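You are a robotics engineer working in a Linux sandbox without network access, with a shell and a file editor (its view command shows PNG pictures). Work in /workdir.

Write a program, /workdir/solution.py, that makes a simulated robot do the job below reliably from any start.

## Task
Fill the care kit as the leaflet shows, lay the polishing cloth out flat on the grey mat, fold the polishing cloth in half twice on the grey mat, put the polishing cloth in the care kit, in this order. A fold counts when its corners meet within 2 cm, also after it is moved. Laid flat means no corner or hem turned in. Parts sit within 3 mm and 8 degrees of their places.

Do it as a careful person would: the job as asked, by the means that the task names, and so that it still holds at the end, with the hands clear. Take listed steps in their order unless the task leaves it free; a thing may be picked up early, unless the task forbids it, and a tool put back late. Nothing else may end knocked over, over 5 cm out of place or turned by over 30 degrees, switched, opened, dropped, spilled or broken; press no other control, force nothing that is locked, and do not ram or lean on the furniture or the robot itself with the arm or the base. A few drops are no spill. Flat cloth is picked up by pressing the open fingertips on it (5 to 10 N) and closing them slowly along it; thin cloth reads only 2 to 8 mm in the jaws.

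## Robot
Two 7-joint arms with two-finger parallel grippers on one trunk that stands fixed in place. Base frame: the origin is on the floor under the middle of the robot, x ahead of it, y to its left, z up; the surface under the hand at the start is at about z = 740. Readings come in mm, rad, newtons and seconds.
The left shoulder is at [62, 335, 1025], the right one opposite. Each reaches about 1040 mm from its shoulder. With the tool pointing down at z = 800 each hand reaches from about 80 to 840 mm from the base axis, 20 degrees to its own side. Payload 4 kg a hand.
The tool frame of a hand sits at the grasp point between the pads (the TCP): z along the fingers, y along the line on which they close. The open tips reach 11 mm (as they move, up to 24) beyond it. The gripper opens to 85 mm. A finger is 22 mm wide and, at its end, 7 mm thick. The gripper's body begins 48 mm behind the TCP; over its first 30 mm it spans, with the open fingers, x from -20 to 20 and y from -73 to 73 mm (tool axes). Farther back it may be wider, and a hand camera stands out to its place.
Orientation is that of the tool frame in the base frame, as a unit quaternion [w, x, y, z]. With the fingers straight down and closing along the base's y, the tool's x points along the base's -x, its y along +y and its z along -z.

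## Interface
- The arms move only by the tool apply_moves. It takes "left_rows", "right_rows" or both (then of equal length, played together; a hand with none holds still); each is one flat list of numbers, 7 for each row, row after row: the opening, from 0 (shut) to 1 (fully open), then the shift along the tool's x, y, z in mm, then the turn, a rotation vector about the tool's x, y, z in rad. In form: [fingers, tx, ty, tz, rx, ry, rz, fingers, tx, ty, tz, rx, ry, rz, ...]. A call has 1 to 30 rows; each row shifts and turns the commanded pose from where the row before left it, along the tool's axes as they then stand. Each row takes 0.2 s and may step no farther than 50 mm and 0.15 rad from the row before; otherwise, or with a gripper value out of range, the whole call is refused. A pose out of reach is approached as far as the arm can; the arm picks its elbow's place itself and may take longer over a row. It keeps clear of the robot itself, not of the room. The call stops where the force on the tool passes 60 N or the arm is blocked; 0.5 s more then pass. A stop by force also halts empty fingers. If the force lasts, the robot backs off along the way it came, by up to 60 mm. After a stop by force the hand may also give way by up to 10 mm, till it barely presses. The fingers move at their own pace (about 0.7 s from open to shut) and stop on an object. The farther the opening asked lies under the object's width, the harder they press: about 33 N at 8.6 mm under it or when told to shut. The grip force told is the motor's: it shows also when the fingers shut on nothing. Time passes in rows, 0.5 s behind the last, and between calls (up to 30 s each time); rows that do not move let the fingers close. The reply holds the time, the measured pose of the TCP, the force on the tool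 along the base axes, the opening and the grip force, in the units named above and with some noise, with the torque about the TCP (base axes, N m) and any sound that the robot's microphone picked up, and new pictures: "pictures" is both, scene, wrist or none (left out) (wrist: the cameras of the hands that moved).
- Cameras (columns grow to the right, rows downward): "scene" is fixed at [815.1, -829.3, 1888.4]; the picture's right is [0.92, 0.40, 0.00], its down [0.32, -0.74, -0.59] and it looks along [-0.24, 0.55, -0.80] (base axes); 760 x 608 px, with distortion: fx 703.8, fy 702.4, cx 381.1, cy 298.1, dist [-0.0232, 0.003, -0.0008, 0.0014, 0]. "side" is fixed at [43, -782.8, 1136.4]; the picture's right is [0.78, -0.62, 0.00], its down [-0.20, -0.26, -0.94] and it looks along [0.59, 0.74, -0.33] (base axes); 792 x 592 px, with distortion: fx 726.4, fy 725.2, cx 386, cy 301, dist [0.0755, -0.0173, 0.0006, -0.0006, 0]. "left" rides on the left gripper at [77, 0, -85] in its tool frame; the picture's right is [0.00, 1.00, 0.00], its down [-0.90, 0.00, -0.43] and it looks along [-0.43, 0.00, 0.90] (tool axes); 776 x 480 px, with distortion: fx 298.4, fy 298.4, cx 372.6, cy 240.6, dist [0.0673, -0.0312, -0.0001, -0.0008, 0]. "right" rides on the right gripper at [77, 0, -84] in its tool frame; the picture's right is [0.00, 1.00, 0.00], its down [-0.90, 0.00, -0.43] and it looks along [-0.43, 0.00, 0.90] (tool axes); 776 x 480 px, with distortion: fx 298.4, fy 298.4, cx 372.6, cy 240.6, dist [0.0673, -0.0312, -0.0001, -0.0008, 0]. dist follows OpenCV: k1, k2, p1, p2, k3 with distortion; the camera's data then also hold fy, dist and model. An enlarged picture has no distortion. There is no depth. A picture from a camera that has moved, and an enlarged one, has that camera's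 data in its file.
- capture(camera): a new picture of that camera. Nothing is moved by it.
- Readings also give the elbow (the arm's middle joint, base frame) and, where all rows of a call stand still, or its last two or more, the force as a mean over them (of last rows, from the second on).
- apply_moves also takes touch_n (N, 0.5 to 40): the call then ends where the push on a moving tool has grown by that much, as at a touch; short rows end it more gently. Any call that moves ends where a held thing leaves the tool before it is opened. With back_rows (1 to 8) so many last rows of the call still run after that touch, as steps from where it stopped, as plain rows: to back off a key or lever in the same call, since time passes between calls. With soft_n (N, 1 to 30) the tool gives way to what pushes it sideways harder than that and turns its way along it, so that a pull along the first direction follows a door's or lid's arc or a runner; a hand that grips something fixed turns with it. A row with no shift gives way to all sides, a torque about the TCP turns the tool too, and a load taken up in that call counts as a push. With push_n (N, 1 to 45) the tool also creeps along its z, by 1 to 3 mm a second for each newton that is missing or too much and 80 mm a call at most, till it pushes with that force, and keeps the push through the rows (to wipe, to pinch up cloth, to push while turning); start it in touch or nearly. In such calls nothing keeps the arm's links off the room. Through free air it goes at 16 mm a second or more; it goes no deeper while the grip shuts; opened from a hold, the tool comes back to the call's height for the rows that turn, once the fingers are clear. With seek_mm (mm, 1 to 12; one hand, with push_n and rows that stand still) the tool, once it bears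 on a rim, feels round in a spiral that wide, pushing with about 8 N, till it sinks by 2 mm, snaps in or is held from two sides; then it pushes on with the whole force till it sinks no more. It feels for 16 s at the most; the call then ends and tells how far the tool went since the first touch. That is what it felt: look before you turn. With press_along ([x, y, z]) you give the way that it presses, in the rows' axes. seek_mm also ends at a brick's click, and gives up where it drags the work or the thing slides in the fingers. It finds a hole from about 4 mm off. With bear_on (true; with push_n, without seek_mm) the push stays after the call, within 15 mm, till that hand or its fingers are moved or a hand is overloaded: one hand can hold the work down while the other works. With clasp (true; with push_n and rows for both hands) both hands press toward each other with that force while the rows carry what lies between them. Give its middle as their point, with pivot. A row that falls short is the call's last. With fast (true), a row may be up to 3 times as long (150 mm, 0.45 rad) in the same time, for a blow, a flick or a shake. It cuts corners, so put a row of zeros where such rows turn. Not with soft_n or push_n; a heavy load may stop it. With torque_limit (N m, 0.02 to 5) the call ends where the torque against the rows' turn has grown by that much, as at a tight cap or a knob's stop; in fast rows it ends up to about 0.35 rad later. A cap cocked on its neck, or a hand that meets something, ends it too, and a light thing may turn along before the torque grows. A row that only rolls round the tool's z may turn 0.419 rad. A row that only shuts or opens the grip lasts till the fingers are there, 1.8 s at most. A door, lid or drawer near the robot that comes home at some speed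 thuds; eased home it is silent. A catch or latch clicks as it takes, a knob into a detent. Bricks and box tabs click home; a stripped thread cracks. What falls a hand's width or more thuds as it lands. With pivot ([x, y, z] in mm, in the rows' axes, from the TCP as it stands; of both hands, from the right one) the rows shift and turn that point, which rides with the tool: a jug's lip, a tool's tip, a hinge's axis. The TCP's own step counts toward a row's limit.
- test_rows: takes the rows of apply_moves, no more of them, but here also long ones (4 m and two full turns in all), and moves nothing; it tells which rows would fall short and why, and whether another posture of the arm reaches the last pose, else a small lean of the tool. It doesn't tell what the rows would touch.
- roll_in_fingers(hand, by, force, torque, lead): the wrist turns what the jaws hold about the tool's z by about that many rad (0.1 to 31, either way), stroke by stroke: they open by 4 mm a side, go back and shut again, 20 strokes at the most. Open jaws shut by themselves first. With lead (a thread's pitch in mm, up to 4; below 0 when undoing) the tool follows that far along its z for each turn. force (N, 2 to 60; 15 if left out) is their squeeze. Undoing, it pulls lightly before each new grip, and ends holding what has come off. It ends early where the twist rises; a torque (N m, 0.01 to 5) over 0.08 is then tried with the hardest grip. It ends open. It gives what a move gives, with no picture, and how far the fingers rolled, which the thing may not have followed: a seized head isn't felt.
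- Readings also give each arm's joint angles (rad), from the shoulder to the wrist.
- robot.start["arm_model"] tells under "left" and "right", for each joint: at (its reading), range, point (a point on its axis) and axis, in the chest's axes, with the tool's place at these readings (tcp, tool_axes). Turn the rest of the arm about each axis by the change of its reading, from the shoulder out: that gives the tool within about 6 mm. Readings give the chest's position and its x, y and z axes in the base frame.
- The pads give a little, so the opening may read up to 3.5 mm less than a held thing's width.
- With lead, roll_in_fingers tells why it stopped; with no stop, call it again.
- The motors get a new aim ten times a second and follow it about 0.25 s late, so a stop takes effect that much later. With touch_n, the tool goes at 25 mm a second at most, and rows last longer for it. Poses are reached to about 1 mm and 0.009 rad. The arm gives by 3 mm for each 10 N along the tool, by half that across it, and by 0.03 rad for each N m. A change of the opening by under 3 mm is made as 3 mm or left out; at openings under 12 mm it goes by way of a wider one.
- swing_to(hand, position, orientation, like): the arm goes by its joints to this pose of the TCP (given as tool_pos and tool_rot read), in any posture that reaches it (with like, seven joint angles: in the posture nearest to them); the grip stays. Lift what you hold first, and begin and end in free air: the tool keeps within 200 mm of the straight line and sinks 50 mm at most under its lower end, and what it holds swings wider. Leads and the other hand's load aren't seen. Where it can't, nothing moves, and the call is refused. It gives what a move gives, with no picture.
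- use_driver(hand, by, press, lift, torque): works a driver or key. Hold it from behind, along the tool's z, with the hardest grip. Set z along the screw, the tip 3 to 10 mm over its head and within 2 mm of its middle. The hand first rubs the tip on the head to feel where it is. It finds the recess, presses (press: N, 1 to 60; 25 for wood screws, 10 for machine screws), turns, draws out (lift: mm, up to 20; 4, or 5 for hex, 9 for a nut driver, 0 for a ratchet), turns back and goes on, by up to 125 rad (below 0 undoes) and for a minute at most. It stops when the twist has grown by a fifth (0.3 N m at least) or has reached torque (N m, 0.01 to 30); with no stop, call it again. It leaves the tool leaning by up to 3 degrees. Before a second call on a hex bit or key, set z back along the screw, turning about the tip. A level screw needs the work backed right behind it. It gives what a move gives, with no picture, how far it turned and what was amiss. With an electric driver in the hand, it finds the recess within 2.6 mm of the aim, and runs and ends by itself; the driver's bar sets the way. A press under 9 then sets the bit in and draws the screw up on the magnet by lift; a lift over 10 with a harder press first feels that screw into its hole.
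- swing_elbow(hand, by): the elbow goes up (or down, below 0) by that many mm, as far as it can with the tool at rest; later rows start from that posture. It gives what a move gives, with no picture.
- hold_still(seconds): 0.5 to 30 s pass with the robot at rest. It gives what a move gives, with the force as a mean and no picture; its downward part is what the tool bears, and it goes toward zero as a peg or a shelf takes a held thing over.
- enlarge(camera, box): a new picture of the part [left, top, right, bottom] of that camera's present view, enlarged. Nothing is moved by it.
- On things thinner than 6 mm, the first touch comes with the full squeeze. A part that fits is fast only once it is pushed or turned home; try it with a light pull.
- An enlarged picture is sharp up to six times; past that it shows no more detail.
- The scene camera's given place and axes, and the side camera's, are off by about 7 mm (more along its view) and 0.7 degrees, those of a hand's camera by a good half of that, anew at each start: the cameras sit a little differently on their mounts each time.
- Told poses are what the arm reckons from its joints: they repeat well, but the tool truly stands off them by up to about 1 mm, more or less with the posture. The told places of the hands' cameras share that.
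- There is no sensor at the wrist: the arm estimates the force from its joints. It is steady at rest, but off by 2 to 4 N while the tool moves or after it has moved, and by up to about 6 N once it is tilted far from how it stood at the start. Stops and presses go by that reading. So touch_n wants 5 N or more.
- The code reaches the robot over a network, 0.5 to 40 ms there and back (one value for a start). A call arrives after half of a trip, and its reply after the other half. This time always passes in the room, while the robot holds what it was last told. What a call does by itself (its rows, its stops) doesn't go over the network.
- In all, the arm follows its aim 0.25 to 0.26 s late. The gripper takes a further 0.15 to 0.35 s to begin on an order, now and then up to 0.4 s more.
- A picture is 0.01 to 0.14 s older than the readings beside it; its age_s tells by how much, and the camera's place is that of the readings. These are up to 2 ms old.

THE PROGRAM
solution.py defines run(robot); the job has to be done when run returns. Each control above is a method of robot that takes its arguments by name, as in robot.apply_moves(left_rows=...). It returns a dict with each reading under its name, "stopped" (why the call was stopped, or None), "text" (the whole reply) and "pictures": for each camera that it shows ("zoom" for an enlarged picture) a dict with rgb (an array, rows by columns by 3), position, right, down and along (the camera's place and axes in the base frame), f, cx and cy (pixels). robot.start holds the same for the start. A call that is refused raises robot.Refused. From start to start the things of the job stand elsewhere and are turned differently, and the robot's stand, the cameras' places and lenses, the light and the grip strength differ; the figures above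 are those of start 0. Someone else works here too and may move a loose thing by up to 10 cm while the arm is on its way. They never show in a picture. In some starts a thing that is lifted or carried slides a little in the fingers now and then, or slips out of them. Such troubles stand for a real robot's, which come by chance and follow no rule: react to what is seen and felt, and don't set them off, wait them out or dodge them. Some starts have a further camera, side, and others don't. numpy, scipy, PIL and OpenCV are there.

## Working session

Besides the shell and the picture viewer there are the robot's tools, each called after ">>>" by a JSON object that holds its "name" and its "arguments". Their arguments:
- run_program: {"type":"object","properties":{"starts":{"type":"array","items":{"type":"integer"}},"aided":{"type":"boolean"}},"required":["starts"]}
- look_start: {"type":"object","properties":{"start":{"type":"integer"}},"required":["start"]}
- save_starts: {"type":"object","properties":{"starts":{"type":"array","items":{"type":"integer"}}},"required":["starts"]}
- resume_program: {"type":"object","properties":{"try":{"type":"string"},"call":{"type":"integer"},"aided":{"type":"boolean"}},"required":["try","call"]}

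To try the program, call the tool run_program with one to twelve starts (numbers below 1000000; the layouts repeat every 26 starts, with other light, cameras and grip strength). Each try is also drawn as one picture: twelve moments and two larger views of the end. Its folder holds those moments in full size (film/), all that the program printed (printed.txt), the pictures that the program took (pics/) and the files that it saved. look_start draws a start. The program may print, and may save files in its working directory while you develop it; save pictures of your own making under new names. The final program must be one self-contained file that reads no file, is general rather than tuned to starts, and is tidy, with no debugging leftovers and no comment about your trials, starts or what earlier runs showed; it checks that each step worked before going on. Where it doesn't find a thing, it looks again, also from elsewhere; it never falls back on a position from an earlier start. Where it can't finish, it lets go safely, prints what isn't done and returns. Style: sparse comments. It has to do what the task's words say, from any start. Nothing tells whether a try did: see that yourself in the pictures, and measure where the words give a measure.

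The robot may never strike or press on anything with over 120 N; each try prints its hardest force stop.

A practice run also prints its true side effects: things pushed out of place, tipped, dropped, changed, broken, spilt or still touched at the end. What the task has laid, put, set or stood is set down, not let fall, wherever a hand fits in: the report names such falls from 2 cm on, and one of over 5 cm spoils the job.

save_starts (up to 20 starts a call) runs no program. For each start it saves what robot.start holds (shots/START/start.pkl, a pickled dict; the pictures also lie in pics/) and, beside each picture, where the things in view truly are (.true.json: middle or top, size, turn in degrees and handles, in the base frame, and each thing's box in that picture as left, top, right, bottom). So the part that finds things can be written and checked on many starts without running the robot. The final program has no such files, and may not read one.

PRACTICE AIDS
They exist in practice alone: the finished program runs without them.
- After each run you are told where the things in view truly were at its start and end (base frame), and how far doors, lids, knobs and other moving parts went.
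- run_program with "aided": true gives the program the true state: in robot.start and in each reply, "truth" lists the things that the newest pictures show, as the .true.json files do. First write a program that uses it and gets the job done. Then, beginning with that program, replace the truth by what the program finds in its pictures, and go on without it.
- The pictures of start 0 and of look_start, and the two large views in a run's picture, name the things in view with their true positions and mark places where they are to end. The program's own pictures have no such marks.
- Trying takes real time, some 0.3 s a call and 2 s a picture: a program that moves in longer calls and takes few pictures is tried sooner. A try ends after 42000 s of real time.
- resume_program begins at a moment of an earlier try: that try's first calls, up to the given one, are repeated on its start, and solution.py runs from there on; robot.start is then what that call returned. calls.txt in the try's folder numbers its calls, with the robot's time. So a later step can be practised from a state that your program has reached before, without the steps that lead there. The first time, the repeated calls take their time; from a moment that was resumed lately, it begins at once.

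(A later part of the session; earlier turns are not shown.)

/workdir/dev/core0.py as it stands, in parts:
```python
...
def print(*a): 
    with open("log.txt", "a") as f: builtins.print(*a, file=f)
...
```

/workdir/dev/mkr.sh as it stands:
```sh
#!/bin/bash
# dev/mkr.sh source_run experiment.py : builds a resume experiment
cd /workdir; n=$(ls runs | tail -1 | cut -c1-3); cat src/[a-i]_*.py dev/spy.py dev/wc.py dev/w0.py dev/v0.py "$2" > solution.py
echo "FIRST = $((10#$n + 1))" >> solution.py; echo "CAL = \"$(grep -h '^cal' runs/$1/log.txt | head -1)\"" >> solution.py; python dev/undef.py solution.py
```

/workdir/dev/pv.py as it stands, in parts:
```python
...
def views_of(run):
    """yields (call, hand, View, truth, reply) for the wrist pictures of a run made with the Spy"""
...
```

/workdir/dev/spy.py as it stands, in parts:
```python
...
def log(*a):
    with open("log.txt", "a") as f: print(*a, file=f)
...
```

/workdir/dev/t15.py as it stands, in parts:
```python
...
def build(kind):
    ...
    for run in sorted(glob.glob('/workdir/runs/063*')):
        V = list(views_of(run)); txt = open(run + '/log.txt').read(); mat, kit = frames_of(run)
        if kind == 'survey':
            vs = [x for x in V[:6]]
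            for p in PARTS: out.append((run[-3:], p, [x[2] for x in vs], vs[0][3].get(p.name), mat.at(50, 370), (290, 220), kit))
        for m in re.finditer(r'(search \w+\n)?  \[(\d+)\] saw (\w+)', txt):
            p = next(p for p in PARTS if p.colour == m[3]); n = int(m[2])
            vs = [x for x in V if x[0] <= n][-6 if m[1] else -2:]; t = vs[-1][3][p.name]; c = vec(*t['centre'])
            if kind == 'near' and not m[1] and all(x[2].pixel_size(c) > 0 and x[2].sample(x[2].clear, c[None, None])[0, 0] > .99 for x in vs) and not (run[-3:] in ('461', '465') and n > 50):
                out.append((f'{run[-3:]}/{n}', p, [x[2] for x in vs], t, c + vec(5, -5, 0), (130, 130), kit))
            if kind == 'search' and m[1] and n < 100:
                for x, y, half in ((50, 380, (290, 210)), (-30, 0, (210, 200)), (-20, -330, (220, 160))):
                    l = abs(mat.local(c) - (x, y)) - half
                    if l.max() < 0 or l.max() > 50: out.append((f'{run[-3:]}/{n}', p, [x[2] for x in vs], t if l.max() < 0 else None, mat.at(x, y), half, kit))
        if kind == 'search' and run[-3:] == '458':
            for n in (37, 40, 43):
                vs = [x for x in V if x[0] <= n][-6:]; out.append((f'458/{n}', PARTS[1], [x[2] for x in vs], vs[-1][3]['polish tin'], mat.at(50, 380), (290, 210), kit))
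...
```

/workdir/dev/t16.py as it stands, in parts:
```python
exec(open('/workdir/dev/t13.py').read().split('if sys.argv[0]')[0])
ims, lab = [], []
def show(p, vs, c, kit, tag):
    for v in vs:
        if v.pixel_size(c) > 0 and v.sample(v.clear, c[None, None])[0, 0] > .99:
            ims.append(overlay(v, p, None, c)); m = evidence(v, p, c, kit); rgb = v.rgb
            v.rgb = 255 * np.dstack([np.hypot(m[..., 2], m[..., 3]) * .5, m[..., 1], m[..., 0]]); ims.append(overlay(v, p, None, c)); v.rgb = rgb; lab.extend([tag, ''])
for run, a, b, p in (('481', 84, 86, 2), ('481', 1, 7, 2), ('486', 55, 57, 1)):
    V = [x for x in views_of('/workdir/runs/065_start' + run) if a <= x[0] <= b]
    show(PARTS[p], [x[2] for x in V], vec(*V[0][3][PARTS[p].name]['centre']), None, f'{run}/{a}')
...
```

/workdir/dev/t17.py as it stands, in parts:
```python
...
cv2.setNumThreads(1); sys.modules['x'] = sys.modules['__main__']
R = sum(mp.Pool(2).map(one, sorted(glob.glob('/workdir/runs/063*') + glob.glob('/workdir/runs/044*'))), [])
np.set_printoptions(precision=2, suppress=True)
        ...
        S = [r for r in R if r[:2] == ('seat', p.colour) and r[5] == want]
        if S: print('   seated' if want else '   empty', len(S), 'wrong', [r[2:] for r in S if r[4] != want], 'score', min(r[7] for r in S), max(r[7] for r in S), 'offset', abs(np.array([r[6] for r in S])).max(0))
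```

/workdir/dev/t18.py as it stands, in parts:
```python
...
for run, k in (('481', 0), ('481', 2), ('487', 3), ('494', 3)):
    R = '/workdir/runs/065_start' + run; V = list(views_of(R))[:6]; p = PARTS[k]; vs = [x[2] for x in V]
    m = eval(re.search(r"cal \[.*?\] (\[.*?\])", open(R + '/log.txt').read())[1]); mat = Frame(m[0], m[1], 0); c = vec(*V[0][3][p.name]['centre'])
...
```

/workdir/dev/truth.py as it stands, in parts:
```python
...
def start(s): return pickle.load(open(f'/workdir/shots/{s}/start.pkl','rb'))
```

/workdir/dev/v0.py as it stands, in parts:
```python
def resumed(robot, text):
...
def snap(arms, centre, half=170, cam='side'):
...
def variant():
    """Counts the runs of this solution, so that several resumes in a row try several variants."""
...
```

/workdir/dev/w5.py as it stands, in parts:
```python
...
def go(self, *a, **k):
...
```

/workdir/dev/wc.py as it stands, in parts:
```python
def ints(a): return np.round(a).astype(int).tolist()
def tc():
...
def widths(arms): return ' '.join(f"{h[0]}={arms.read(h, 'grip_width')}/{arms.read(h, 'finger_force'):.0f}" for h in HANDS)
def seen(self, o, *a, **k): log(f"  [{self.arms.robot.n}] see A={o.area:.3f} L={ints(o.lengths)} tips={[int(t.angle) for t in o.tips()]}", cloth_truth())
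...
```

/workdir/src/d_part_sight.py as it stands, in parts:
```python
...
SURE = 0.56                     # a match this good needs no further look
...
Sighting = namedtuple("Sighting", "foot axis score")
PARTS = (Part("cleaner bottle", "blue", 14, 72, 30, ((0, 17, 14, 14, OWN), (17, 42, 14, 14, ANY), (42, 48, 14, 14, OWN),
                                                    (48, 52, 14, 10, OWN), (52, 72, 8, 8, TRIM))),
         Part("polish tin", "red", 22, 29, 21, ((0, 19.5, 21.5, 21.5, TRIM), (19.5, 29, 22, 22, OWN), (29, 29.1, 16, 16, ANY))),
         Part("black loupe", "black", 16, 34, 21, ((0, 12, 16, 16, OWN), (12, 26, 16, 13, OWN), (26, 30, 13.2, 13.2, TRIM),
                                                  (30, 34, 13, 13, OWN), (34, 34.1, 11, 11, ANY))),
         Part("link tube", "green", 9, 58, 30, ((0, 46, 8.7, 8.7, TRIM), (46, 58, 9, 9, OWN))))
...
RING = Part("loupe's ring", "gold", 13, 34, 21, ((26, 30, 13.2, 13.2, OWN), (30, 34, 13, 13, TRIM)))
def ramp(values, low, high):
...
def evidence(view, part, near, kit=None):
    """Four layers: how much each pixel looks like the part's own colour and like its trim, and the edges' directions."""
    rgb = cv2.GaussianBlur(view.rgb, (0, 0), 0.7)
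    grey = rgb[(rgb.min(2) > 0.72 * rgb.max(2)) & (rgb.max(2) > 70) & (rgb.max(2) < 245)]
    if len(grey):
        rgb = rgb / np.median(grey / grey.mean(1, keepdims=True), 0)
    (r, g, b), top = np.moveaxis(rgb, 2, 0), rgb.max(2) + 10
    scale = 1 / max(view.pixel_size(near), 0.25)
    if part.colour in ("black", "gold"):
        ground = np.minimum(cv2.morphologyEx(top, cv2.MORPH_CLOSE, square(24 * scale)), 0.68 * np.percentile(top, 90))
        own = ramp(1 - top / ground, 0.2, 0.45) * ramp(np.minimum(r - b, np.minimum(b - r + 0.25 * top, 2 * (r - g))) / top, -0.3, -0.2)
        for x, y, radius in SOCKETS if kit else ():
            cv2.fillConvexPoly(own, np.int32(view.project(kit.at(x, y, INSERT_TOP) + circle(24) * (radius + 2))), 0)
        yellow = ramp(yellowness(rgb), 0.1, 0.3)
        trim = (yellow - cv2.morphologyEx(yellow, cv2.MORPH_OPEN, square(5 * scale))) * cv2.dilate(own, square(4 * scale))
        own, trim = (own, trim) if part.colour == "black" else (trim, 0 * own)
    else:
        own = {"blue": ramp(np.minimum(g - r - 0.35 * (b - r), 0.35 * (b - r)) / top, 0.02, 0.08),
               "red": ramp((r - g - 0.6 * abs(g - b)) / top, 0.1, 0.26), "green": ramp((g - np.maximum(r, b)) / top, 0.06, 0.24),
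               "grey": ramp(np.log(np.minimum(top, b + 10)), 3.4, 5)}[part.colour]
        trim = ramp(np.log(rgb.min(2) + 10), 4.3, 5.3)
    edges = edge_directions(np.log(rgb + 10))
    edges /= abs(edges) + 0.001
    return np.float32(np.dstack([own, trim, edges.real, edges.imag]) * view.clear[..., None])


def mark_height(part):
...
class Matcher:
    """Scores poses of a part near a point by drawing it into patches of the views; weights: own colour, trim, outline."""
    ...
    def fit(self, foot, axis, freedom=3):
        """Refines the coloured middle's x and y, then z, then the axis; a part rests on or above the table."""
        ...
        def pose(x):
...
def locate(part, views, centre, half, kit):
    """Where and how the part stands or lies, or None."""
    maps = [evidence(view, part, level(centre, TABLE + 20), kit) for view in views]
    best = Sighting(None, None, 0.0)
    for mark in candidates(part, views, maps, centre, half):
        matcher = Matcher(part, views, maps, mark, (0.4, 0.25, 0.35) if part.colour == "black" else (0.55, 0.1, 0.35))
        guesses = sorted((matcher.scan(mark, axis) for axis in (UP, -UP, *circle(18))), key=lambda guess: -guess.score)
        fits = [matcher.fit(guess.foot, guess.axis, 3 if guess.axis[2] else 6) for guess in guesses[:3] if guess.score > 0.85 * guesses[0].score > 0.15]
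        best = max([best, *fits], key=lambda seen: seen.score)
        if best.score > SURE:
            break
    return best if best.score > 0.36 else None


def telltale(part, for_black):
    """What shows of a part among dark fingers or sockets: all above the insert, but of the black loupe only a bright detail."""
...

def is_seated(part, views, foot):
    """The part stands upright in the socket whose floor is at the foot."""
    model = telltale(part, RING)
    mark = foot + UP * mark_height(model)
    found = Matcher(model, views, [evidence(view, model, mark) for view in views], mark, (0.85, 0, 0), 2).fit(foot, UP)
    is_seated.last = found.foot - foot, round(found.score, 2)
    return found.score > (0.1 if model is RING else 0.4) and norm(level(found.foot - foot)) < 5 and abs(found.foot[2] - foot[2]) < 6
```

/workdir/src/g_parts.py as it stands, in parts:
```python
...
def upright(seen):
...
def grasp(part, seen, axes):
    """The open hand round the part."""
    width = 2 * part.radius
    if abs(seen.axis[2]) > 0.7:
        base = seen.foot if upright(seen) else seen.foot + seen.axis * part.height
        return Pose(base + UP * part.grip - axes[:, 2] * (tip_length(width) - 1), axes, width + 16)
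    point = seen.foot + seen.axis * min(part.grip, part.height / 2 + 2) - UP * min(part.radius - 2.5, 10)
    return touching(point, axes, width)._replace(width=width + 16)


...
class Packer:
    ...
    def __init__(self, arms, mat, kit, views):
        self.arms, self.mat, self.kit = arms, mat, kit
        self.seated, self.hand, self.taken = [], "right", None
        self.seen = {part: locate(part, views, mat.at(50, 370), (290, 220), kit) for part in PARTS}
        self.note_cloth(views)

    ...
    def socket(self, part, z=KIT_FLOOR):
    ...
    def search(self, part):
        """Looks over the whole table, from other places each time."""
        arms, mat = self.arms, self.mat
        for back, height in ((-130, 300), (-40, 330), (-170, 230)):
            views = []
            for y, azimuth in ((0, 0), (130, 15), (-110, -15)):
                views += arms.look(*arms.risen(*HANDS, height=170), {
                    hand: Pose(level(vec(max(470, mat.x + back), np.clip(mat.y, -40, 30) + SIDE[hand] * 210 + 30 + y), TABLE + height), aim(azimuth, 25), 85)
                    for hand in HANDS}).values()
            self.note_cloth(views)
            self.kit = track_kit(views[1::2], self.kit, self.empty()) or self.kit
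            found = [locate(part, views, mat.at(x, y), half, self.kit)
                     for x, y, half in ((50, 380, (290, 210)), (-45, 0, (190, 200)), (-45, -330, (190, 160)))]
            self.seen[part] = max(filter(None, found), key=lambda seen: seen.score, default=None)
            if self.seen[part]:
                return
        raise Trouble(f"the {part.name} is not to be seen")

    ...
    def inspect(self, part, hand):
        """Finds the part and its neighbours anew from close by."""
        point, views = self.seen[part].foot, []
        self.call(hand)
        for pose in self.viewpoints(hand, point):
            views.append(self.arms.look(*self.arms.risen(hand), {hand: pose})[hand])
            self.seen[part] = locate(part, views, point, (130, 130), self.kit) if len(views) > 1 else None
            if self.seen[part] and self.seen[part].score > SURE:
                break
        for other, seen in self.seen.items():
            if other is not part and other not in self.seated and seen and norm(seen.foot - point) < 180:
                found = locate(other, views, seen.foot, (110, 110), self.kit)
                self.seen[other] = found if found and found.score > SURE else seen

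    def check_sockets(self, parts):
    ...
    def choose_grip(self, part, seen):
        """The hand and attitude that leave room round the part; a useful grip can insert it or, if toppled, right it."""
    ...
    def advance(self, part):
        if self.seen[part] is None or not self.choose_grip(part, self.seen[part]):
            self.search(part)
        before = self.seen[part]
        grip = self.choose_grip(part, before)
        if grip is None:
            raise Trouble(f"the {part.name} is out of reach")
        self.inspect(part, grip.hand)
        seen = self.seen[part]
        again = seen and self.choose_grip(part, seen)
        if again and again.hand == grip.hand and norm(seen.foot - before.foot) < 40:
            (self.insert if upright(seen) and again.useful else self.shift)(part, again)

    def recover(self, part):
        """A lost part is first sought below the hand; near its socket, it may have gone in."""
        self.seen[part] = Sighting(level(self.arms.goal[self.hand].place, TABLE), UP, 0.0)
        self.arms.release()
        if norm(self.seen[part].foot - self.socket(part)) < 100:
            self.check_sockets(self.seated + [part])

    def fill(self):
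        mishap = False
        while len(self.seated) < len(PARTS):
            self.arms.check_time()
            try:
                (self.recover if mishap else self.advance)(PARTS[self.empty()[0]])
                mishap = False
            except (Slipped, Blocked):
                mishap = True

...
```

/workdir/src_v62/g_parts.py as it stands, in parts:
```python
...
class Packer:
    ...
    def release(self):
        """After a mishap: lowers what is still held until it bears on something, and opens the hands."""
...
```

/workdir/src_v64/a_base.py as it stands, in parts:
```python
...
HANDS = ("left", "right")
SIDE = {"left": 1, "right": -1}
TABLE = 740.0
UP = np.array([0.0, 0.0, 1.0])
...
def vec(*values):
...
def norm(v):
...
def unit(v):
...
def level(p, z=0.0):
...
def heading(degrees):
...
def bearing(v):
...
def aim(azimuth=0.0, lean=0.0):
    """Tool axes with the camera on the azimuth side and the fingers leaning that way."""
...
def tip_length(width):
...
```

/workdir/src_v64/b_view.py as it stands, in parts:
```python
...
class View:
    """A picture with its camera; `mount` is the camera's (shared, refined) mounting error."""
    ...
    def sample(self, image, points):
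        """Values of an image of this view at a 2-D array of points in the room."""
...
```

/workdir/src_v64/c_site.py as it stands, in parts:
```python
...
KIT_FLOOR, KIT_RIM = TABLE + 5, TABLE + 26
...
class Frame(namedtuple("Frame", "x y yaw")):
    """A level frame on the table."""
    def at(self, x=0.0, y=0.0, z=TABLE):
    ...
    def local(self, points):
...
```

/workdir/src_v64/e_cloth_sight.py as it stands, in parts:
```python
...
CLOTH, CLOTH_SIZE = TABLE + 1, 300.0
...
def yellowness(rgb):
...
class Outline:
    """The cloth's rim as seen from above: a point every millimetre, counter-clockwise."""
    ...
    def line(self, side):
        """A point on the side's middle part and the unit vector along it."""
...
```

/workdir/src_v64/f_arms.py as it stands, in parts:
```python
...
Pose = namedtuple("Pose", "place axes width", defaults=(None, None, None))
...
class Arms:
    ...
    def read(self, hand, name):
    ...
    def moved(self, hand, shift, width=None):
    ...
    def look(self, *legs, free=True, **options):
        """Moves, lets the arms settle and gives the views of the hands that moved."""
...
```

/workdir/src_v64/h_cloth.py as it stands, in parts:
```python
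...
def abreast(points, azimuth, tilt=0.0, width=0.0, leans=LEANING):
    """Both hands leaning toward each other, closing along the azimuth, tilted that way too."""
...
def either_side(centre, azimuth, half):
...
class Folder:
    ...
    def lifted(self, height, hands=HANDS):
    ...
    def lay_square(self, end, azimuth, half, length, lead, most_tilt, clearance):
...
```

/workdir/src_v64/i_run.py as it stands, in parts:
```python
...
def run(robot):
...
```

```bash
cd /workdir && sed -i 's/V = list(views_of(R))\[:6\]/V = list(views_of(R))[2:8]/' dev/t18.py && python dev/t18.py | cut -c1-260
```

```text
481 blue [560. 407. 776.] [[555, 396, 750], [618, 408, 750], [375, 120, 750], [519, 333, 750]]
    2 [561. 410. 740.] 0.35 per view [0.54, 0.44] [2.08, 1.59]
    1 [614. 400. 740.] 0.12 per view [0.55] [2.1]
    1 [562. 409. 740.] 0.32 per view [0.54] [1.96]
   locate Sighting(foot=array([561.2, 410.2, 740.1]), axis=array([0., 0., 1.]), score=np.float64(0.6998980519827174)) [0.35, 0.35, 0.17, 0.18, 0.2, 0.16, 0.24, 0.24, 0.22, 0.2, 0.18, 0.16, 0.1, 0.11, 0.13, 0.18, 0.14, 0.15, 0.17, 0.16]
    [(3, 'right'), (3, 'left'), (4, 'right'), (4, 'left'), (5, 'right'), (5, 'left')] [1.35, 1.37, 0.77, 1.03, 0.74, 0.76] [[-91, 243], [243, 244], [-73, 1100], [257, -33], [-189, -600], [174, 478]]
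481 black [614. 398. 757.] [[375, 144, 750], [615, 402, 750], [375, 330, 750], [720, 90, 750], [375, 222, 750]]
    2 [375. 124. 740.] 0.24 per view [-0.01, -0.02] [2.03, 1.21]
    1 [615. 400. 740.] 0.35 per view [0.66] [2.1]
    1 [614. 400. 740.] 0.36 per view [0.66] [2.06]
   locate None [0.24, 0.19, 0.19, 0.18, 0.16, 0.18, 0.24, 0.19, 0.18, 0.21, 0.2, 0.24, 0.19, 0.21, 0.24, 0.27, 0.28, 0.22, 0.18, 0.17]
    [(3, 'right'), (3, 'left'), (4, 'right'), (4, 'left'), (5, 'right'), (5, 'left')] [1.43, 1.44, 0.84, 1.09, 0.8, 0.83] [[-73, 206], [256, 207], [-88, 996], [313, -35], [-83, -556], [136, 416]]
487 green [679. 487. 769.] [[701, 513, 750]]
    2 [681. 487. 740.] 0.51 per view [0.61, 0.3] [2.1, 1.21]
    1 [681. 487. 740.] 0.33 per view [0.62] [2.01]
   locate Sighting(foot=array([680.2, 486.7, 740. ]), axis=array([0., 0., 1.]), score=np.float64(0.533619225025177)) [0.51, 0.36, 0.26, 0.29, 0.3, 0.31, 0.24, 0.27, 0.27, 0.27, 0.28, 0.3, 0.32, 0.33, 0.4, 0.38, 0.36, 0.36, 0.35, 0.32]
    [(3, 'right'), (3, 'left'), (4, 'right'), (4, 'left'), (5, 'right'), (5, 'left')] [1.42, 1.41, 0.81, 1.05, 0.79, 0.78] [[-115, 165], [186, 156], [-66, 965], [343, -20], [-40, -524], [140, 366]]
494 green [605. 358. 769.] [[612, 372, 750], [867, 132, 750]]
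    1 [606. 358. 740.] 0.3 per view [0.62] [2.1]
    3 [841. 124. 740.] 0.1 per view [-0.0, 0.0, -0.05] [2.11, 2.16, 1.59]
    1 [605. 358. 740.] 0.31 per view [0.63] [2.0]
   locate None [0.3, 0.16, 0.21, 0.21, 0.22, 0.22, 0.21, 0.2, 0.21, 0.22, 0.23, 0.24, 0.25, 0.26, 0.26, 0.26, 0.25, 0.24, 0.23, 0.23]
    [(3, 'right'), (3, 'left'), (4, 'right'), (4, 'left'), (5, 'right'), (5, 'left')] [1.37, 1.4, 0.77, 1.05, 0.75, 0.79] [[-58, 212], [277, 213], [-72, 1042], [317, -18], [-102, -573], [151, 399]]
```

```bash
cd /workdir && python - <<'E'
s = open('src/d_part_sight.py').read()
s = s.replace('b - r + 0.25 * top', 'b - r + 0.42 * top')
s = s.replace('''        best = max([best, *fits], key=lambda seen: seen.score)
''', '''        fits += [matcher.fit(fit.foot, fit.axis, 6) for fit in fits if fit.axis[2] == 1 and fit.foot[2] > TABLE + 3]
        best = max([best, *fits], key=lambda seen: seen.score)
''')
old = s[s.index('def is_seated'):]
s = s.replace(old, '''def is_seated(part, views, foot):
    """The part stands upright in the socket whose floor is at the foot."""
    model = telltale(part, RING)
    mark = foot + UP * mark_height(model)
    matcher = Matcher(model, views, [evidence(view, model, mark) for view in views], mark, (0.85, 0, 0), 2)
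    found = matcher.fit(foot, UP)
    free = matcher.fit(found.foot, UP, 6)
    is_seated.last = found.foot - foot, round(found.score, 2), round(free.score, 2), round(math.degrees(math.acos(min(1, free.axis[2]))))
    return (found.score > (0.1 if model is RING else 0.4) and free.score < found.score + 0.08
            and norm(level(found.foot - foot)) < 5 and abs(found.foot[2] - foot[2]) < 6)
''')
open('src/d_part_sight.py', 'w').write(s)

s = open('src/g_parts.py').read()
s = s.replace('''        self.seen = {part: locate(part, views, mat.at(50, 370), (290, 220), kit) for part in PARTS}
''', '''        views = [*views, arms.look({"left": Pose(vec(570, mat.y + 400, TABLE + 300), aim(0, 28))})["left"]]
        self.seen = {part: locate(part, views, mat.at(50, 370), (290, 220), kit) for part in PARTS}
''')
old = s[s.index('            found = [locate(part, views, mat.at(x, y), half, self.kit)'):s.index('            if self.seen[part]:\n                return')]
s = s.replace(old, '''            found = []
            for x, y, half in ((50, 380, (290, 210)), (-45, 0, (190, 200)), (-45, -330, (190, 160))):
                if not any(seen.score > SURE for seen in found):
                    found += filter(None, [locate(part, views, mat.at(x, y), half, self.kit)])
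            self.seen[part] = max(found, key=lambda seen: seen.score, default=None)
''')
s = s.replace('''        if self.seen[part] is None or not self.choose_grip(part, self.seen[part]):
            self.search(part)
''', '''        for other, seen in self.seen.items():
            if seen is None or other is part and not self.choose_grip(part, seen):
                self.search(other)
''')
s = s.replace('(self.insert if upright(seen) and again.useful else self.shift)(part, again)', '(self.insert if upright(seen) and again.useful and seen.foot[2] < TABLE + 3 else self.shift)(part, again)')
s = s.replace('''        base = seen.foot if upright(seen) else seen.foot + seen.axis * part.height
        return Pose(base + UP * part.grip - axes[:, 2] * (tip_length(width) - 1), axes, width + 16)
''', '''        point = seen.foot + seen.axis * (part.grip if upright(seen) else part.height - part.grip)
        return Pose(point - axes[:, 2] * (tip_length(width) - 1), axes, width + 16)
''')
open('src/g_parts.py', 'w').write(s)
t = open('dev/t17.py').read().replace("glob.glob('/workdir/runs/044*')", "glob.glob('/workdir/runs/065*')").replace("'offset', abs", "'gain', np.sort([r[8] - r[7] for r in S])[-5:], 'tilt', np.sort([r[9] for r in S])[-5:], 'offset', abs")
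open('dev/t17.py', 'w').write(t)
t = open('dev/t15.py').read().replace("runs/063*", "runs/06[35]*").replace("V[:6]", "V[2:8]").replace("if kind == 'near' and not m[1] and", "if kind == 'near' and not m[1] and (t['tilt'] or run[14:17] == '063' or c[2] > 759 + 18 * (p is PARTS[0]) + 12 * (p is PARTS[3])) and"); open('dev/t15.py', 'w').write(t)
E
export OMP_NUM_THREADS=1; python dev/t17.py | cut -c1-330; python dev/t15.py near;  python dev/t15.py absent 2 black | grep -v "FALSE s=0.[12]"
```

```text
blue 24 mean [ 0.12 -0.48  0.42] sd [0.99 0.92 1.15] max [3.67 2.58 4.07] true offset sd [0.57 0.75 1.15]
    ('hand', 'blue', '456', 21, array([ 1.46, -0.1 ,  4.07]), array([-0.68, -0.93, -4.07]), 1)
   seated 110 wrong [] score 0.57 0.65 gain [0.06 0.07 0.07 0.07 0.08] tilt [6 6 6 7 7] offset [1.33 2.14 4.17]
   empty 5 wrong [] score -0.0 -0.0 gain [0. 0. 0. 0. 0.] tilt [2 2 2 2 2] offset [2.5 2.5 5. ]
red 23 mean [ 0.13 -0.12  0.42] sd [0.79 0.68 1.71] max [2.26 1.85 6.12] true offset sd [0.51 0.82 1.71]
    ('hand', 'red', '460', 51, array([ 0.27, -0.25,  4.09]), array([ 0.5 ,  1.53, -4.09]), 0)
    ('hand', 'red', '484', 59, array([2.26, 0.36, 6.12]), array([-0.58, -0.5 , -6.12]), 1)
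   seated 82 wrong [('486', 57, False, True, array([-0.55,  0.86,  4.31]), np.float64(0.51), np.float64(0.73), 24), ('486', 109, False, True, array([-0.68,  0.84,  5.14]), np.float64(0.5), np.float64(0.73), 25), ('486', 146, False, True, array([-0.55,  0.53,  5.3 ]), np.float64(0.5), np.float64(0.72), 24)] score 0.5 0.73 gain [0
   empty 33 wrong [] score -0.0 -0.0 gain [0. 0. 0. 0. 0.] tilt [2 2 2 2 2] offset [2.5 2.5 5. ]
black 22 mean [-0.12 -0.13  0.66] sd [0.69 0.85 2.58] max [ 1.61  2.5  10.27] true offset sd [0.58 0.72 2.58]
    ('hand', 'black', '465', 34, array([ 1.06,  2.5 , 10.27]), array([ -0.14,  -0.46, -10.27]), 1)
    ('hand', 'black', '482', 106, array([1.18, 0.82, 5.33]), array([ 0.81,  0.75, -5.33]), 2)
   seated 55 wrong [('442', 51, False, True, array([1.63, 0.48, 0.28]), np.float64(0.21), np.float64(0.3), 22), ('442', 119, False, True, array([1.36, 0.4 , 0.85]), np.float64(0.2), np.float64(0.29), 16), ('443', 60, False, True, array([ 0.81,  0.76, -0.04]), np.float64(0.18), np.float64(0.29), 27), ('443', 80, False, True, arra
   empty 60 wrong [] score -0.0 -0.0 gain [0.   0.   0.   0.   0.01] tilt [ 7  7  7 12 24] offset [ 8.98 25.22  5.  ]
green 21 mean [-0.07 -0.07 -0.27] sd [0.81 0.8  1.06] max [2.   1.52 2.4 ] true offset sd [0.62 0.75 1.06]
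   seated 30 wrong [] score 0.65 0.69 gain [0.03 0.03 0.03 0.03 0.04] tilt [14 14 15 15 16] offset [1.97 2.22 2.82]
   empty 85 wrong [] score -0.0 -0.0 gain [0. 0. 0. 0. 0.] tilt [2 2 2 2 2] offset [2.5 2.5 5. ]
465/45 black err=[-0.8 -0.  -0.9] tilt=3/0 s=0.43 3.1s 
481/96 black err=[ 1.7 -0.2 -2.8] tilt=0/16 s=0.40 2.8s BAD
481/107 black err=[ 1.5 -0.2 -2.9] tilt=0/16 s=0.41 2.6s BAD
481/129 black err=[ 0.6  0.2 -5. ] tilt=180/16 s=0.40 2.8s BAD
481/139 black err=[ 0.8  0.2 -4.5] tilt=0/16 s=0.40 3.0s BAD
near 4 bad of 141 rms [0.82 0.85 0.78] max [2.6 2.3 3.1] cpu 3.7
blue [0.59 0.69 0.73 0.83]
red [0.71 0.73 0.76 0.85]
black [0.43 0.51 0.66 0.69]
green [0.61 0.65 0.73 0.83]
470 black absent near [777.   6. 755.] FALSE s=0.38 at [889.  90. 771.] [-0.1 -1.   0. ] 2.9s
absent 0 bad of 16 rms [0. 0. 0.] max [0 0 0] cpu 3.6
```

```bash
cd /workdir && python - <<'E'
s = open('src/d_part_sight.py').read()
old = s[s.index('    return (found.score > (0.1 if model is RING'):]
s = s.replace(old, '''    wedged = model is not RING and free.score > found.score + 0.06 and free.axis[2] < 0.98
    return (found.score > (0.1 if model is RING else 0.4) and not wedged
            and norm(level(found.foot - foot)) < 5 and abs(found.foot[2] - foot[2]) < 6)
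''')
open('src/d_part_sight.py', 'w').write(s)
E
cat >> dev/t16.py <<'E'
for run, a, b in (('065_start481', 84, 86), ('064_start468', 60, 200), ('064_start472', 30, 200)):
  for x in [x for x in views_of('/workdir/runs/' + run) if a <= x[0] <= b][-3:]:
    v = x[2]; c = vec(*x[3]['black loupe']['centre']); d = unit(level(v.pose()[0] - c)); top = v.rgb.max(2) + 10
    print(run, x[0], c, v.sample(v.rgb, np.array([[c + d * 14 - UP * 8, c + d * 13 + UP * 3, c + UP * 17, c + d * 24 - UP * 17, c + d * 45 - UP * 17]])).astype(int).tolist(), np.percentile(top, 90))
E
python dev/t16.py
```

```text
065_start481 84 [ 591. -156.  762.] [[[57, 42, 17], [120, 93, 50], [89, 95, 91], [209, 164, 69], [212, 164, 56]]] 226.0
065_start481 85 [ 591. -156.  762.] [[[49, 36, 14], [51, 37, 14], [87, 91, 90], [202, 156, 62], [207, 161, 52]]] 221.0
065_start481 86 [ 591. -156.  762.] [[[54, 40, 16], [47, 33, 13], [97, 99, 94], [202, 158, 56], [160, 122, 39]]] 220.0
064_start472 49 [707. 183. 758.] [[[30, 29, 30], [35, 34, 35], [94, 101, 101], [109, 110, 114], [128, 127, 132]]] 241.0
064_start472 50 [707. 183. 758.] [[[0, 0, 0], [0, 0, 0], [0, 0, 0], [0, 0, 0], [0, 0, 0]]] 216.0
064_start472 50 [707. 183. 758.] [[[31, 30, 29], [33, 30, 29], [98, 104, 104], [109, 108, 113], [124, 123, 126]]] 241.0
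```

View /workdir/view/z.png

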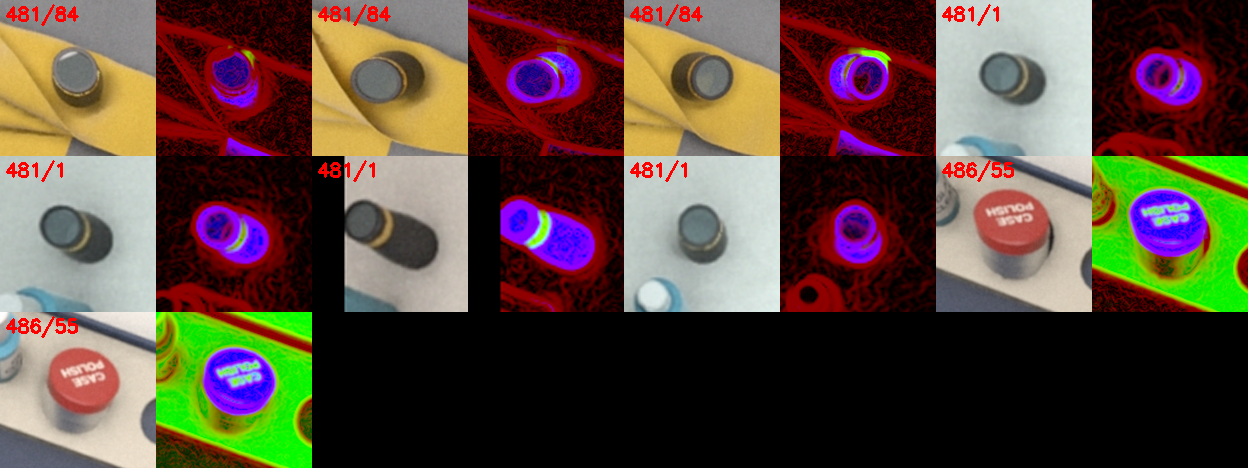

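```bash
cd /workdir && python - <<'E'
s = open('src/d_part_sight.py').read()
s = s.replace('        yellow = ramp(yellowness(rgb), 0.1, 0.3)\n', '        yellow = ramp(yellowness(rgb), 0.1, 0.3) * ramp(top / np.percentile(top, 90), 0.3, 0.42)\n')
s = s.replace('if fit.axis[2] == 1 and fit.foot[2] > TABLE + 3]', 'if fit.axis[2] == 1 and (fit.score < SURE or fit.foot[2] > TABLE + 3)]')
open('src/d_part_sight.py', 'w').write(s)
E
export OMP_NUM_THREADS=1; python dev/t15.py near 2 black; python dev/t13.py 2 black | awk '{printf "%s ", $0; if (NR%2==0) print ""}';  python dev/t15.py absent 2 black | grep -v "FALSE s=0.[12]"; python dev/t17.py | grep -A4 ^black | cut -c1-250
```

```text
465/45 black err=[-0.2 -0.1 -2.9] tilt=2/0 s=0.41 4.0s 
494/76 black err=[ 0.1  0.2 -0. ] tilt=0/0 s=0.44 3.8s 
near 0 bad of 39 rms [0.79 0.69 1.18] max [2.7 1.9 2.9] cpu 4.5
black [0.41 0.47 0.65 0.72]
470 black err=[-1.7  0.2  0. ] tilt=0/0 s=0.68 1.2s  471 black err=[-1.1 -1.3  0.4] tilt=2/0 s=0.57 1.5s  
472 black err=[-0.3  2.1 -1. ] tilt=0/2 s=0.62 1.2s  473 black err=[-0.4  0.   0. ] tilt=0/0 s=0.71 1.3s  
474 black err=[ 0.7 -0.1 -1.3] tilt=1/0 s=0.50 4.1s  475 black err=[-0.2  0.4  0.5] tilt=2/0 s=0.54 4.5s  
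476 black err=[-0.5  2.4  1.1] tilt=90/98 s=0.67 1.3s  477 black err=[-0.9  0.3  1.9] tilt=93/98 s=0.72 1.2s  
461/58 black err=[-1.  -0.4  2. ] tilt=93/98 s=0.63 1.4s  461/67 black err=[-2.  -0.9  2.1] tilt=94/98 s=0.73 1.6s  
461/71 black err=[-2.4 -1.1  2.6] tilt=96/98 s=0.68 1.5s  461/74 black err=[-1.9 -0.8  2. ] tilt=93/98 s=0.69 1.6s  
461/101 black err=[-3.1 -0.5  1.6] tilt=92/98 s=0.68 1.4s  461/109 black err=[-0.6 -1.3  1.2] tilt=91/98 s=0.67 1.7s  
461/112 black err=[-3.  -0.4  2.6] tilt=96/98 s=0.62 1.6s  461/120 black err=[-3.6 -0.7  1.4] tilt=91/98 s=0.64 1.4s  
461/128 black err=[-3.3 -0.1  1.1] tilt=90/98 s=0.63 1.5s  0 bad of 17 
470 black absent near [777.   6. 755.] FALSE s=0.38 at [889.  90. 771.] [-0.1 -1.   0. ] 4.2s
absent 0 bad of 16 rms [0. 0. 0.] max [0 0 0] cpu 4.2
black 22 mean [-0.12 -0.13  0.66] sd [0.69 0.85 2.58] max [ 1.61  2.5  10.27] true offset sd [0.58 0.72 2.58]
    ('hand', 'black', '465', 34, array([ 1.06,  2.5 , 10.27]), array([ -0.14,  -0.46, -10.27]), 1)
    ('hand', 'black', '482', 106, array([1.18, 0.82, 5.33]), array([ 0.81,  0.75, -5.33]), 2)
   seated 55 wrong [] score 0.21 0.31 gain [0.09 0.09 0.1  0.1  0.11] tilt [20 21 21 22 24] offset [2.46 2.15 3.28]
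   empty 60 wrong [] score -0.0 -0.0 gain [0. 0. 0. 0. 0.] tilt [ 9  9 11 15 20] offset [ 8.02 17.82  5.  ]
```

```bash
cd /workdir && python - <<'E'
s = open('src/g_parts.py').read()
s = s.replace('self.seated, self.hand, self.taken = [], "right", None', 'self.seated, self.hand, self.taken, self.mishaps = [], "right", None, 0')
old = s[s.index('    def recover('):s.index('    def fill(')]
s = s.replace(old, '''    def recover(self, part):
        """A lost part is sought below the hand and, every other time, on the whole table; near its socket, it may have gone in."""
        below = level(self.arms.goal[self.hand].place, TABLE)
        self.mishaps += 1
        self.seen[part] = Sighting(below, UP, 0.0) if self.mishaps % 2 else None
        self.arms.release()
        if norm(below - self.socket(part)) < 100:
            self.check_sockets(self.seated + [part])

''')
open('src/g_parts.py', 'w').write(s)
E
for s in 442 443 445 446 449 454 456 460 467; do echo == $s; sed -n '/ironed/,$p' runs/063_start$s/log.txt | grep "see\b\|pinch\|hang\|stow" | cut -c1-190; done
```

```text
== 442
  [105] see A=0.252 L=[132, 149, 136, 154] tips=[110, 118, 115, 114] T [[687, -45], [681, -46], [680, -57], [677, -56]] open=0.27 top=761 max=15
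[105] t=328.8 stow
   pinch 56 l=5.6/8 r=4.3/8
    hang l=4.3/3 r=3.6/5 [[645, -57, 787], [645, -53, 786], [640, -66, 781], [623, -44, 757]]
  [116] see A=0.261 L=[147, 146, 136, 157] tips=[110, 100, 117, 98, 105] T [[626, -448], [627, -445], [630, -457], [644, -434]] open=0.27 top=765 max=27
== 443
  [112] see A=0.242 L=[144, 151, 131, 143] tips=[105, 114, 104, 116] T [[689, -75], [674, -75], [683, -78], [683, -74]] open=0.25 top=767 max=15
[112] t=343.4 stow
   pinch 56 l=2.6/36 r=6.9/17
    hang l=2.6/43 r=6.9/16 [[648, -77, 789], [641, -75, 794], [634, -79, 783], [628, -75, 777]]
  [123] see A=0.261 L=[149, 149, 128, 157] tips=[121, 102, 109, 95, 104] T [[719, -408], [714, -404], [722, -412], [740, -390]] open=0.27 top=767 max=30
== 445
  [120] see A=0.255 L=[149, 150, 147, 140] tips=[102, 104, 125, 109] T [[682, -77], [680, -72], [678, -79], [675, -74]] open=0.26 top=759 max=8
[120] t=367.5 stow
   pinch 56 l=4.3/5 r=7.9/19
    hang l=2.9/37 r=6.7/15 [[633, -74, 780], [619, -64, 771], [601, -74, 772], [597, -54, 758]]
  [131] see A=0.259 L=[145, 149, 132, 158] tips=[124, 115, 97, 109] T [[729, -400], [733, -392], [729, -403], [745, -380]] open=0.27 top=769 max=28
== 446
  [102] see A=0.250 L=[147, 151, 138, 141] tips=[113, 123, 97, 107] T [[691, -57], [685, -56], [681, -62], [679, -58]] open=0.26 top=764 max=12
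[102] t=312.8 stow
   pinch 56 l=3.5/11 r=5.9/17
    hang l=3.2/10 r=3.2/41 [[661, -58, 787], [653, -60, 793], [646, -60, 787], [639, -46, 782]]
  [113] see A=0.239 L=[139, 147, 134, 153] tips=[111, 101, 95, 105] T [[622, -356], [615, -357], [619, -357], [620, -341]] open=0.25 top=768 max=17
== 449
  [94] see A=0.254 L=[150, 151, 137, 141] tips=[112, 121, 99, 120, 109] T [[629, -73], [625, -71], [623, -82], [624, -79]] open=0.27 top=759 max=11
[94] t=284.4 stow
   pinch 56 l=8.5/15 r=8.1/10
    hang l=8.5/15 r=7.5/9 [[567, -72, 780], [567, -67, 778], [558, -73, 775], [554, -73, 771]]
  [105] see A=0.248 L=[148, 150, 136, 142] tips=[119, 111, 95, 101] T [[578, -447], [583, -438], [583, -448], [587, -443]] open=0.25 top=768 max=10
== 454
  [113] see A=0.252 L=[137, 152, 149, 146] tips=[106, 110, 104, 113] T [[695, -63], [687, -63], [687, -68], [681, -65]] open=0.27 top=760 max=14
[113] t=355.0 stow
   pinch 56 l=3.6/22 r=6.0/6
    hang l=3.2/22 r=4.0/22 [[636, -66, 783], [634, -61, 781], [622, -67, 777], [617, -64, 780]]
  [124] see A=0.246 L=[146, 149, 139, 149] tips=[103, 95, 108, 99] T [[675, -402], [677, -397], [678, -406], [673, -404]] open=0.25 top=766 max=9
== 456
  [139] see A=0.260 L=[153, 154, 144, 142] tips=[105, 102, 101, 100] T [[625, -49], [618, -48], [629, -52], [628, -46]] open=0.27 top=760 max=12
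[139] t=396.5 stow
   pinch 56 l=3.5/28 r=4.9/8
    hang l=3.5/27 r=4.3/7 [[578, -58, 791], [577, -53, 790], [568, -63, 776], [561, -52, 771]]
  [150] see A=0.254 L=[146, 150, 135, 148] tips=[118, 110, 95, 110] T [[568, -304], [567, -300], [577, -310], [579, -299]] open=0.26 top=769 max=14
== 460
  [131] see A=0.259 L=[153, 150, 143, 143] tips=[105, 98, 98, 112] T [[678, -50], [673, -48], [682, -56], [681, -50]] open=0.27 top=759 max=12
[131] t=379.6 stow
   pinch 56 l=5.2/6 r=5.2/6
    hang l=3.1/44 r=5.2/5 [[632, -56, 788], [632, -51, 788], [623, -61, 774], [615, -50, 772]]
  [142] see A=0.255 L=[148, 151, 138, 150] tips=[117, 98, 94, 100] T [[617, -354], [618, -349], [628, -360], [629, -348]] open=0.26 top=768 max=15
== 467
  [113] see A=0.245 L=[146, 148, 143, 136] tips=[108, 120, 112, 111] T [[696, -68], [682, -69], [687, -77], [685, -68]] open=0.26 top=766 max=14
[113] t=327.7 stow
   pinch 56 l=3.1/31 r=5.9/14
    hang l=3.1/31 r=3.9/31 [[647, -74, 789], [640, -75, 796], [627, -83, 789], [623, -74, 791]]
  [124] see A=0.250 L=[146, 151, 134, 149] tips=[107, 111, 98, 107] T [[667, -360], [658, -361], [662, -372], [660, -362]] open=0.26 top=768 max=13
```

```bash
cd /workdir && cat > dev/e8.py <<'E'
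def tell(f, tag, C0, centre=None, half=100):
    if centre is not None: snap(f.arms, centre, half)
    C = tc()[0]
    log('   ', tag, widths(f.arms), [f.arms.read(h, 'contact_force') for h in HANDS], 'moved', ints(C - C0), 'max', int(max(norm(a - b) for a in C for b in C)))
def run(robot):
    arms, f = resumed(robot, CAL); var = {**BASE, **VARIANTS[variant() % len(VARIANTS)]}; log(os.getcwd(), VARIANTS[variant() % len(VARIANTS)])
    views = [View(robot.start['pictures'][h], arms.mounts[h], arms.pose(h)) for h in HANDS] if 'left' in robot.start['pictures'] else None
    square = Outline(views, f.mat.at(z=CLOTH + 1), 0) if views else f.look(azimuth=0)
    pin, half, press = var['pin'], var['half'], var['press']; C0 = tc()[0]
    point, across = square.line(1)
    frame = Frame(*point[:2], bearing(across) + 90)
    x, y = frame.local(square.points).T
    centre = (y[x < pin].min() + y[x < pin].max()) / 2
    C = frame.at(30, centre - 70, TABLE + 15)
    pins = either_side(frame.at(pin, centre), frame.yaw, half); W = pin + 14
    def grip(z, w):
        tilt = math.degrees(math.asin(var['thick'] / (max(w, 14) + 6))) - np.interp(w, (pin - var['b'], pin - var['a']), (var['peel'], 0))
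        poses = abreast({h: p - heading(frame.yaw) * w / 2 + UP * z for h, p in pins.items()}, frame.yaw, tilt, w)
        return poses
    beside = {hand: pose._replace(place=pose.place + heading(frame.yaw + 90) * SIDE[hand] * 30) for hand, pose in grip(110, W).items()}
    arms.go(beside, grip(45, W), grip(14, W))
    if var['look']: snap(arms, C, 45)
    ws = np.linspace(W, 13, int((W - 13) / var['pace']) + 1)[1:]
    arms.go(*(grip(z, W) for z in (5, 0, -press, -press)), *(grip(-press, w) for w in ws), *[grip(-var['end'], 0)] * 2); tell(f, 'shut', C0, C, 45)
    length = CLOTH_SIZE / 2 - pin
    arms.go({h: arms.moved(h, heading(frame.yaw) * 40 + UP * (length + 42)) for h in HANDS}, step=30); tell(f, 'hang', tc()[0][2])
    if var['lay']:
        f.lay_square(f.kit.at(-192, 0, KIT_FLOOR + 1), f.kit.yaw, half, length, 30, 28, 45); arms.go(f.lifted(60), pictures='wrist'); tell(f, 'laid', tc()[0][2])
BASE = dict(pin=42, half=56, press=4, thick=0.8, pace=4, peel=0, a=4, b=16, end=2, look=0, lay=1)
VARIANTS = [dict(look=0), dict(press=7, end=5), dict(peel=18), dict(pace=2), dict(pin=28)]
E
dev/mkr.sh 063_start442 dev/e8.py | grep -v "CELL\|HALF"; grep -n "^10[3-7]\b\|^ *10[3-7]" runs/063_start442/calls.txt | cut -c1-120; ls runs/063_start44[235]/pics/000*png
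```

```text
103:103 315.5 s apply_moves
104:104 320.0 s apply_moves
105:105 328.8 s swing_to
106:106 331.7 s apply_moves
107:107 333.3 s apply_moves
runs/063_start442/pics/000_left.png
runs/063_start442/pics/000_right.png
runs/063_start442/pics/000_scene.png
runs/063_start442/pics/000_side.png
runs/063_start443/pics/000_left.png
runs/063_start443/pics/000_right.png
runs/063_start443/pics/000_scene.png
runs/063_start443/pics/000_side.png
runs/063_start445/pics/000_left.png
runs/063_start445/pics/000_right.png
runs/063_start445/pics/000_scene.png
runs/063_start445/pics/000_side.png
```

>>> {"name": "resume_program", "arguments": {"try": "063_start442", "call": 105, "aided": true}}

```text
start 442: the program ran to its end; ended at 352 s after 10 calls; force stops 0; side effects: none; picture: runs/066_start442/film.png
truly, at the start (base frame, mm): link tube middle [605.0, 358.0, 769.0], turned -48.0 degrees; cleaner bottle middle [671.0, 206.0, 776.0], turned 177.0 degrees; polish tin middle [589.0, 259.0, 754.0], turned 154.0 degrees; black loupe middle [766.0, 289.0, 757.0], turned -10.0 degrees; polishing cloth middle [627.0, -71.0, 748.0], its own corners [[506.0, -50.0, 741.0], [457.0, -130.0, 749.0], [724.0, -157.0, 741.0], [728.0, 84.0, 742.0]], 44% lying open; grey mat top [615.0, -60.0, 740.0], turned -90.0 degrees; care kit top [557.0, -382.0, 745.0], turned -90.0 degrees; care kit middle [595.0, -382.0, 753.0], turned -90.0 degrees
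truly, at the end (base frame, mm): link tube middle [708.0, -465.0, 774.0], turned -66.0 degrees; cleaner bottle middle [708.0, -298.0, 781.0], turned -174.0 degrees; polish tin middle [708.0, -355.0, 759.0], turned 156.0 degrees; black loupe middle [709.0, -414.0, 762.0], turned -23.0 degrees; polishing cloth middle [556.0, -380.0, 750.0], its own corners [[625.0, -453.0, 755.0], [626.0, -449.0, 753.0], [627.0, -461.0, 749.0], [624.0, -452.0, 746.0]], 26% lying open; grey mat top [615.0, -60.0, 740.0], turned -90.0 degrees; care kit top [558.0, -381.0, 745.0], turned -90.0 degrees; care kit middle [596.0, -381.0, 753.0], turned -90.0 degrees; steel clamp nut middle [478.0, -744.0, 755.0], turned -90.0 degrees; tool rest middle [545.0, -766.0, 765.0], turned -90.0 degrees; clamp board middle [512.0, -766.0, 753.0], turned -90.0 degrees; steel clamp nut middle [478.0, -788.0, 755.0], turned -90.0 degrees; brass bearing cap middle [618.0, -770.0, 752.0], turned -90.0 degrees
```

>>> {"name": "resume_program", "arguments": {"try": "063_start442", "call": 105, "aided": true}}

```text
start 442: the program ran to its end; ended at 353 s after 10 calls; force stops 0; side effects: none; picture: runs/067_start442/film.png
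truly, at the start (base frame, mm): link tube middle [605.0, 358.0, 769.0], turned -48.0 degrees; cleaner bottle middle [671.0, 206.0, 776.0], turned 177.0 degrees; polish tin middle [589.0, 259.0, 754.0], turned 154.0 degrees; black loupe middle [766.0, 289.0, 757.0], turned -10.0 degrees; polishing cloth middle [627.0, -71.0, 748.0], its own corners [[506.0, -50.0, 741.0], [457.0, -130.0, 749.0], [724.0, -157.0, 741.0], [728.0, 84.0, 742.0]], 44% lying open; grey mat top [615.0, -60.0, 740.0], turned -90.0 degrees; care kit top [557.0, -382.0, 745.0], turned -90.0 degrees; care kit middle [595.0, -382.0, 753.0], turned -90.0 degrees
truly, at the end (base frame, mm): link tube middle [708.0, -465.0, 774.0], turned -66.0 degrees; cleaner bottle middle [708.0, -298.0, 781.0], turned -174.0 degrees; polish tin middle [708.0, -355.0, 759.0], turned 156.0 degrees; black loupe middle [709.0, -414.0, 762.0], turned -23.0 degrees; polishing cloth middle [555.0, -381.0, 749.0], its own corners [[626.0, -451.0, 755.0], [626.0, -448.0, 753.0], [628.0, -460.0, 749.0], [628.0, -450.0, 746.0]], 26% lying open; grey mat top [615.0, -60.0, 740.0], turned -90.0 degrees; care kit top [558.0, -381.0, 745.0], turned -90.0 degrees; care kit middle [596.0, -381.0, 753.0], turned -90.0 degrees; steel clamp nut middle [478.0, -744.0, 755.0], turned -90.0 degrees; tool rest middle [545.0, -766.0, 765.0], turned -90.0 degrees; clamp board middle [512.0, -766.0, 753.0], turned -90.0 degrees; steel clamp nut middle [478.0, -788.0, 755.0], turned -90.0 degrees; brass bearing cap middle [618.0, -770.0, 752.0], turned -90.0 degrees
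```

>>> {"name": "resume_program", "arguments": {"try": "063_start442", "call": 105, "aided": true}}

```text
start 442: the program ran to its end; ended at 350 s after 10 calls; force stops 0; side effects: none; picture: runs/068_start442/film.png
truly, at the start (base frame, mm): link tube middle [605.0, 358.0, 769.0], turned -48.0 degrees; cleaner bottle middle [671.0, 206.0, 776.0], turned 177.0 degrees; polish tin middle [589.0, 259.0, 754.0], turned 154.0 degrees; black loupe middle [766.0, 289.0, 757.0], turned -10.0 degrees; polishing cloth middle [627.0, -71.0, 748.0], its own corners [[506.0, -50.0, 741.0], [457.0, -130.0, 749.0], [724.0, -157.0, 741.0], [728.0, 84.0, 742.0]], 44% lying open; grey mat top [615.0, -60.0, 740.0], turned -90.0 degrees; care kit top [557.0, -382.0, 745.0], turned -90.0 degrees; care kit middle [595.0, -382.0, 753.0], turned -90.0 degrees
truly, at the end (base frame, mm): link tube middle [708.0, -465.0, 774.0], turned -66.0 degrees; cleaner bottle middle [708.0, -298.0, 781.0], turned -174.0 degrees; polish tin middle [708.0, -355.0, 759.0], turned 156.0 degrees; black loupe middle [709.0, -414.0, 762.0], turned -23.0 degrees; polishing cloth middle [559.0, -377.0, 749.0], its own corners [[626.0, -452.0, 749.0], [629.0, -447.0, 750.0], [643.0, -442.0, 751.0], [641.0, -433.0, 747.0]], 27% lying open; grey mat top [615.0, -60.0, 740.0], turned -90.0 degrees; care kit top [558.0, -381.0, 745.0], turned -90.0 degrees; care kit middle [596.0, -381.0, 753.0], turned -90.0 degrees; steel clamp nut middle [478.0, -744.0, 755.0], turned -90.0 degrees; tool rest middle [545.0, -766.0, 765.0], turned -90.0 degrees; clamp board middle [512.0, -766.0, 753.0], turned -90.0 degrees; steel clamp nut middle [478.0, -788.0, 755.0], turned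 -90.0 degrees; brass bearing cap middle [618.0, -770.0, 752.0], turned -90.0 degrees
```

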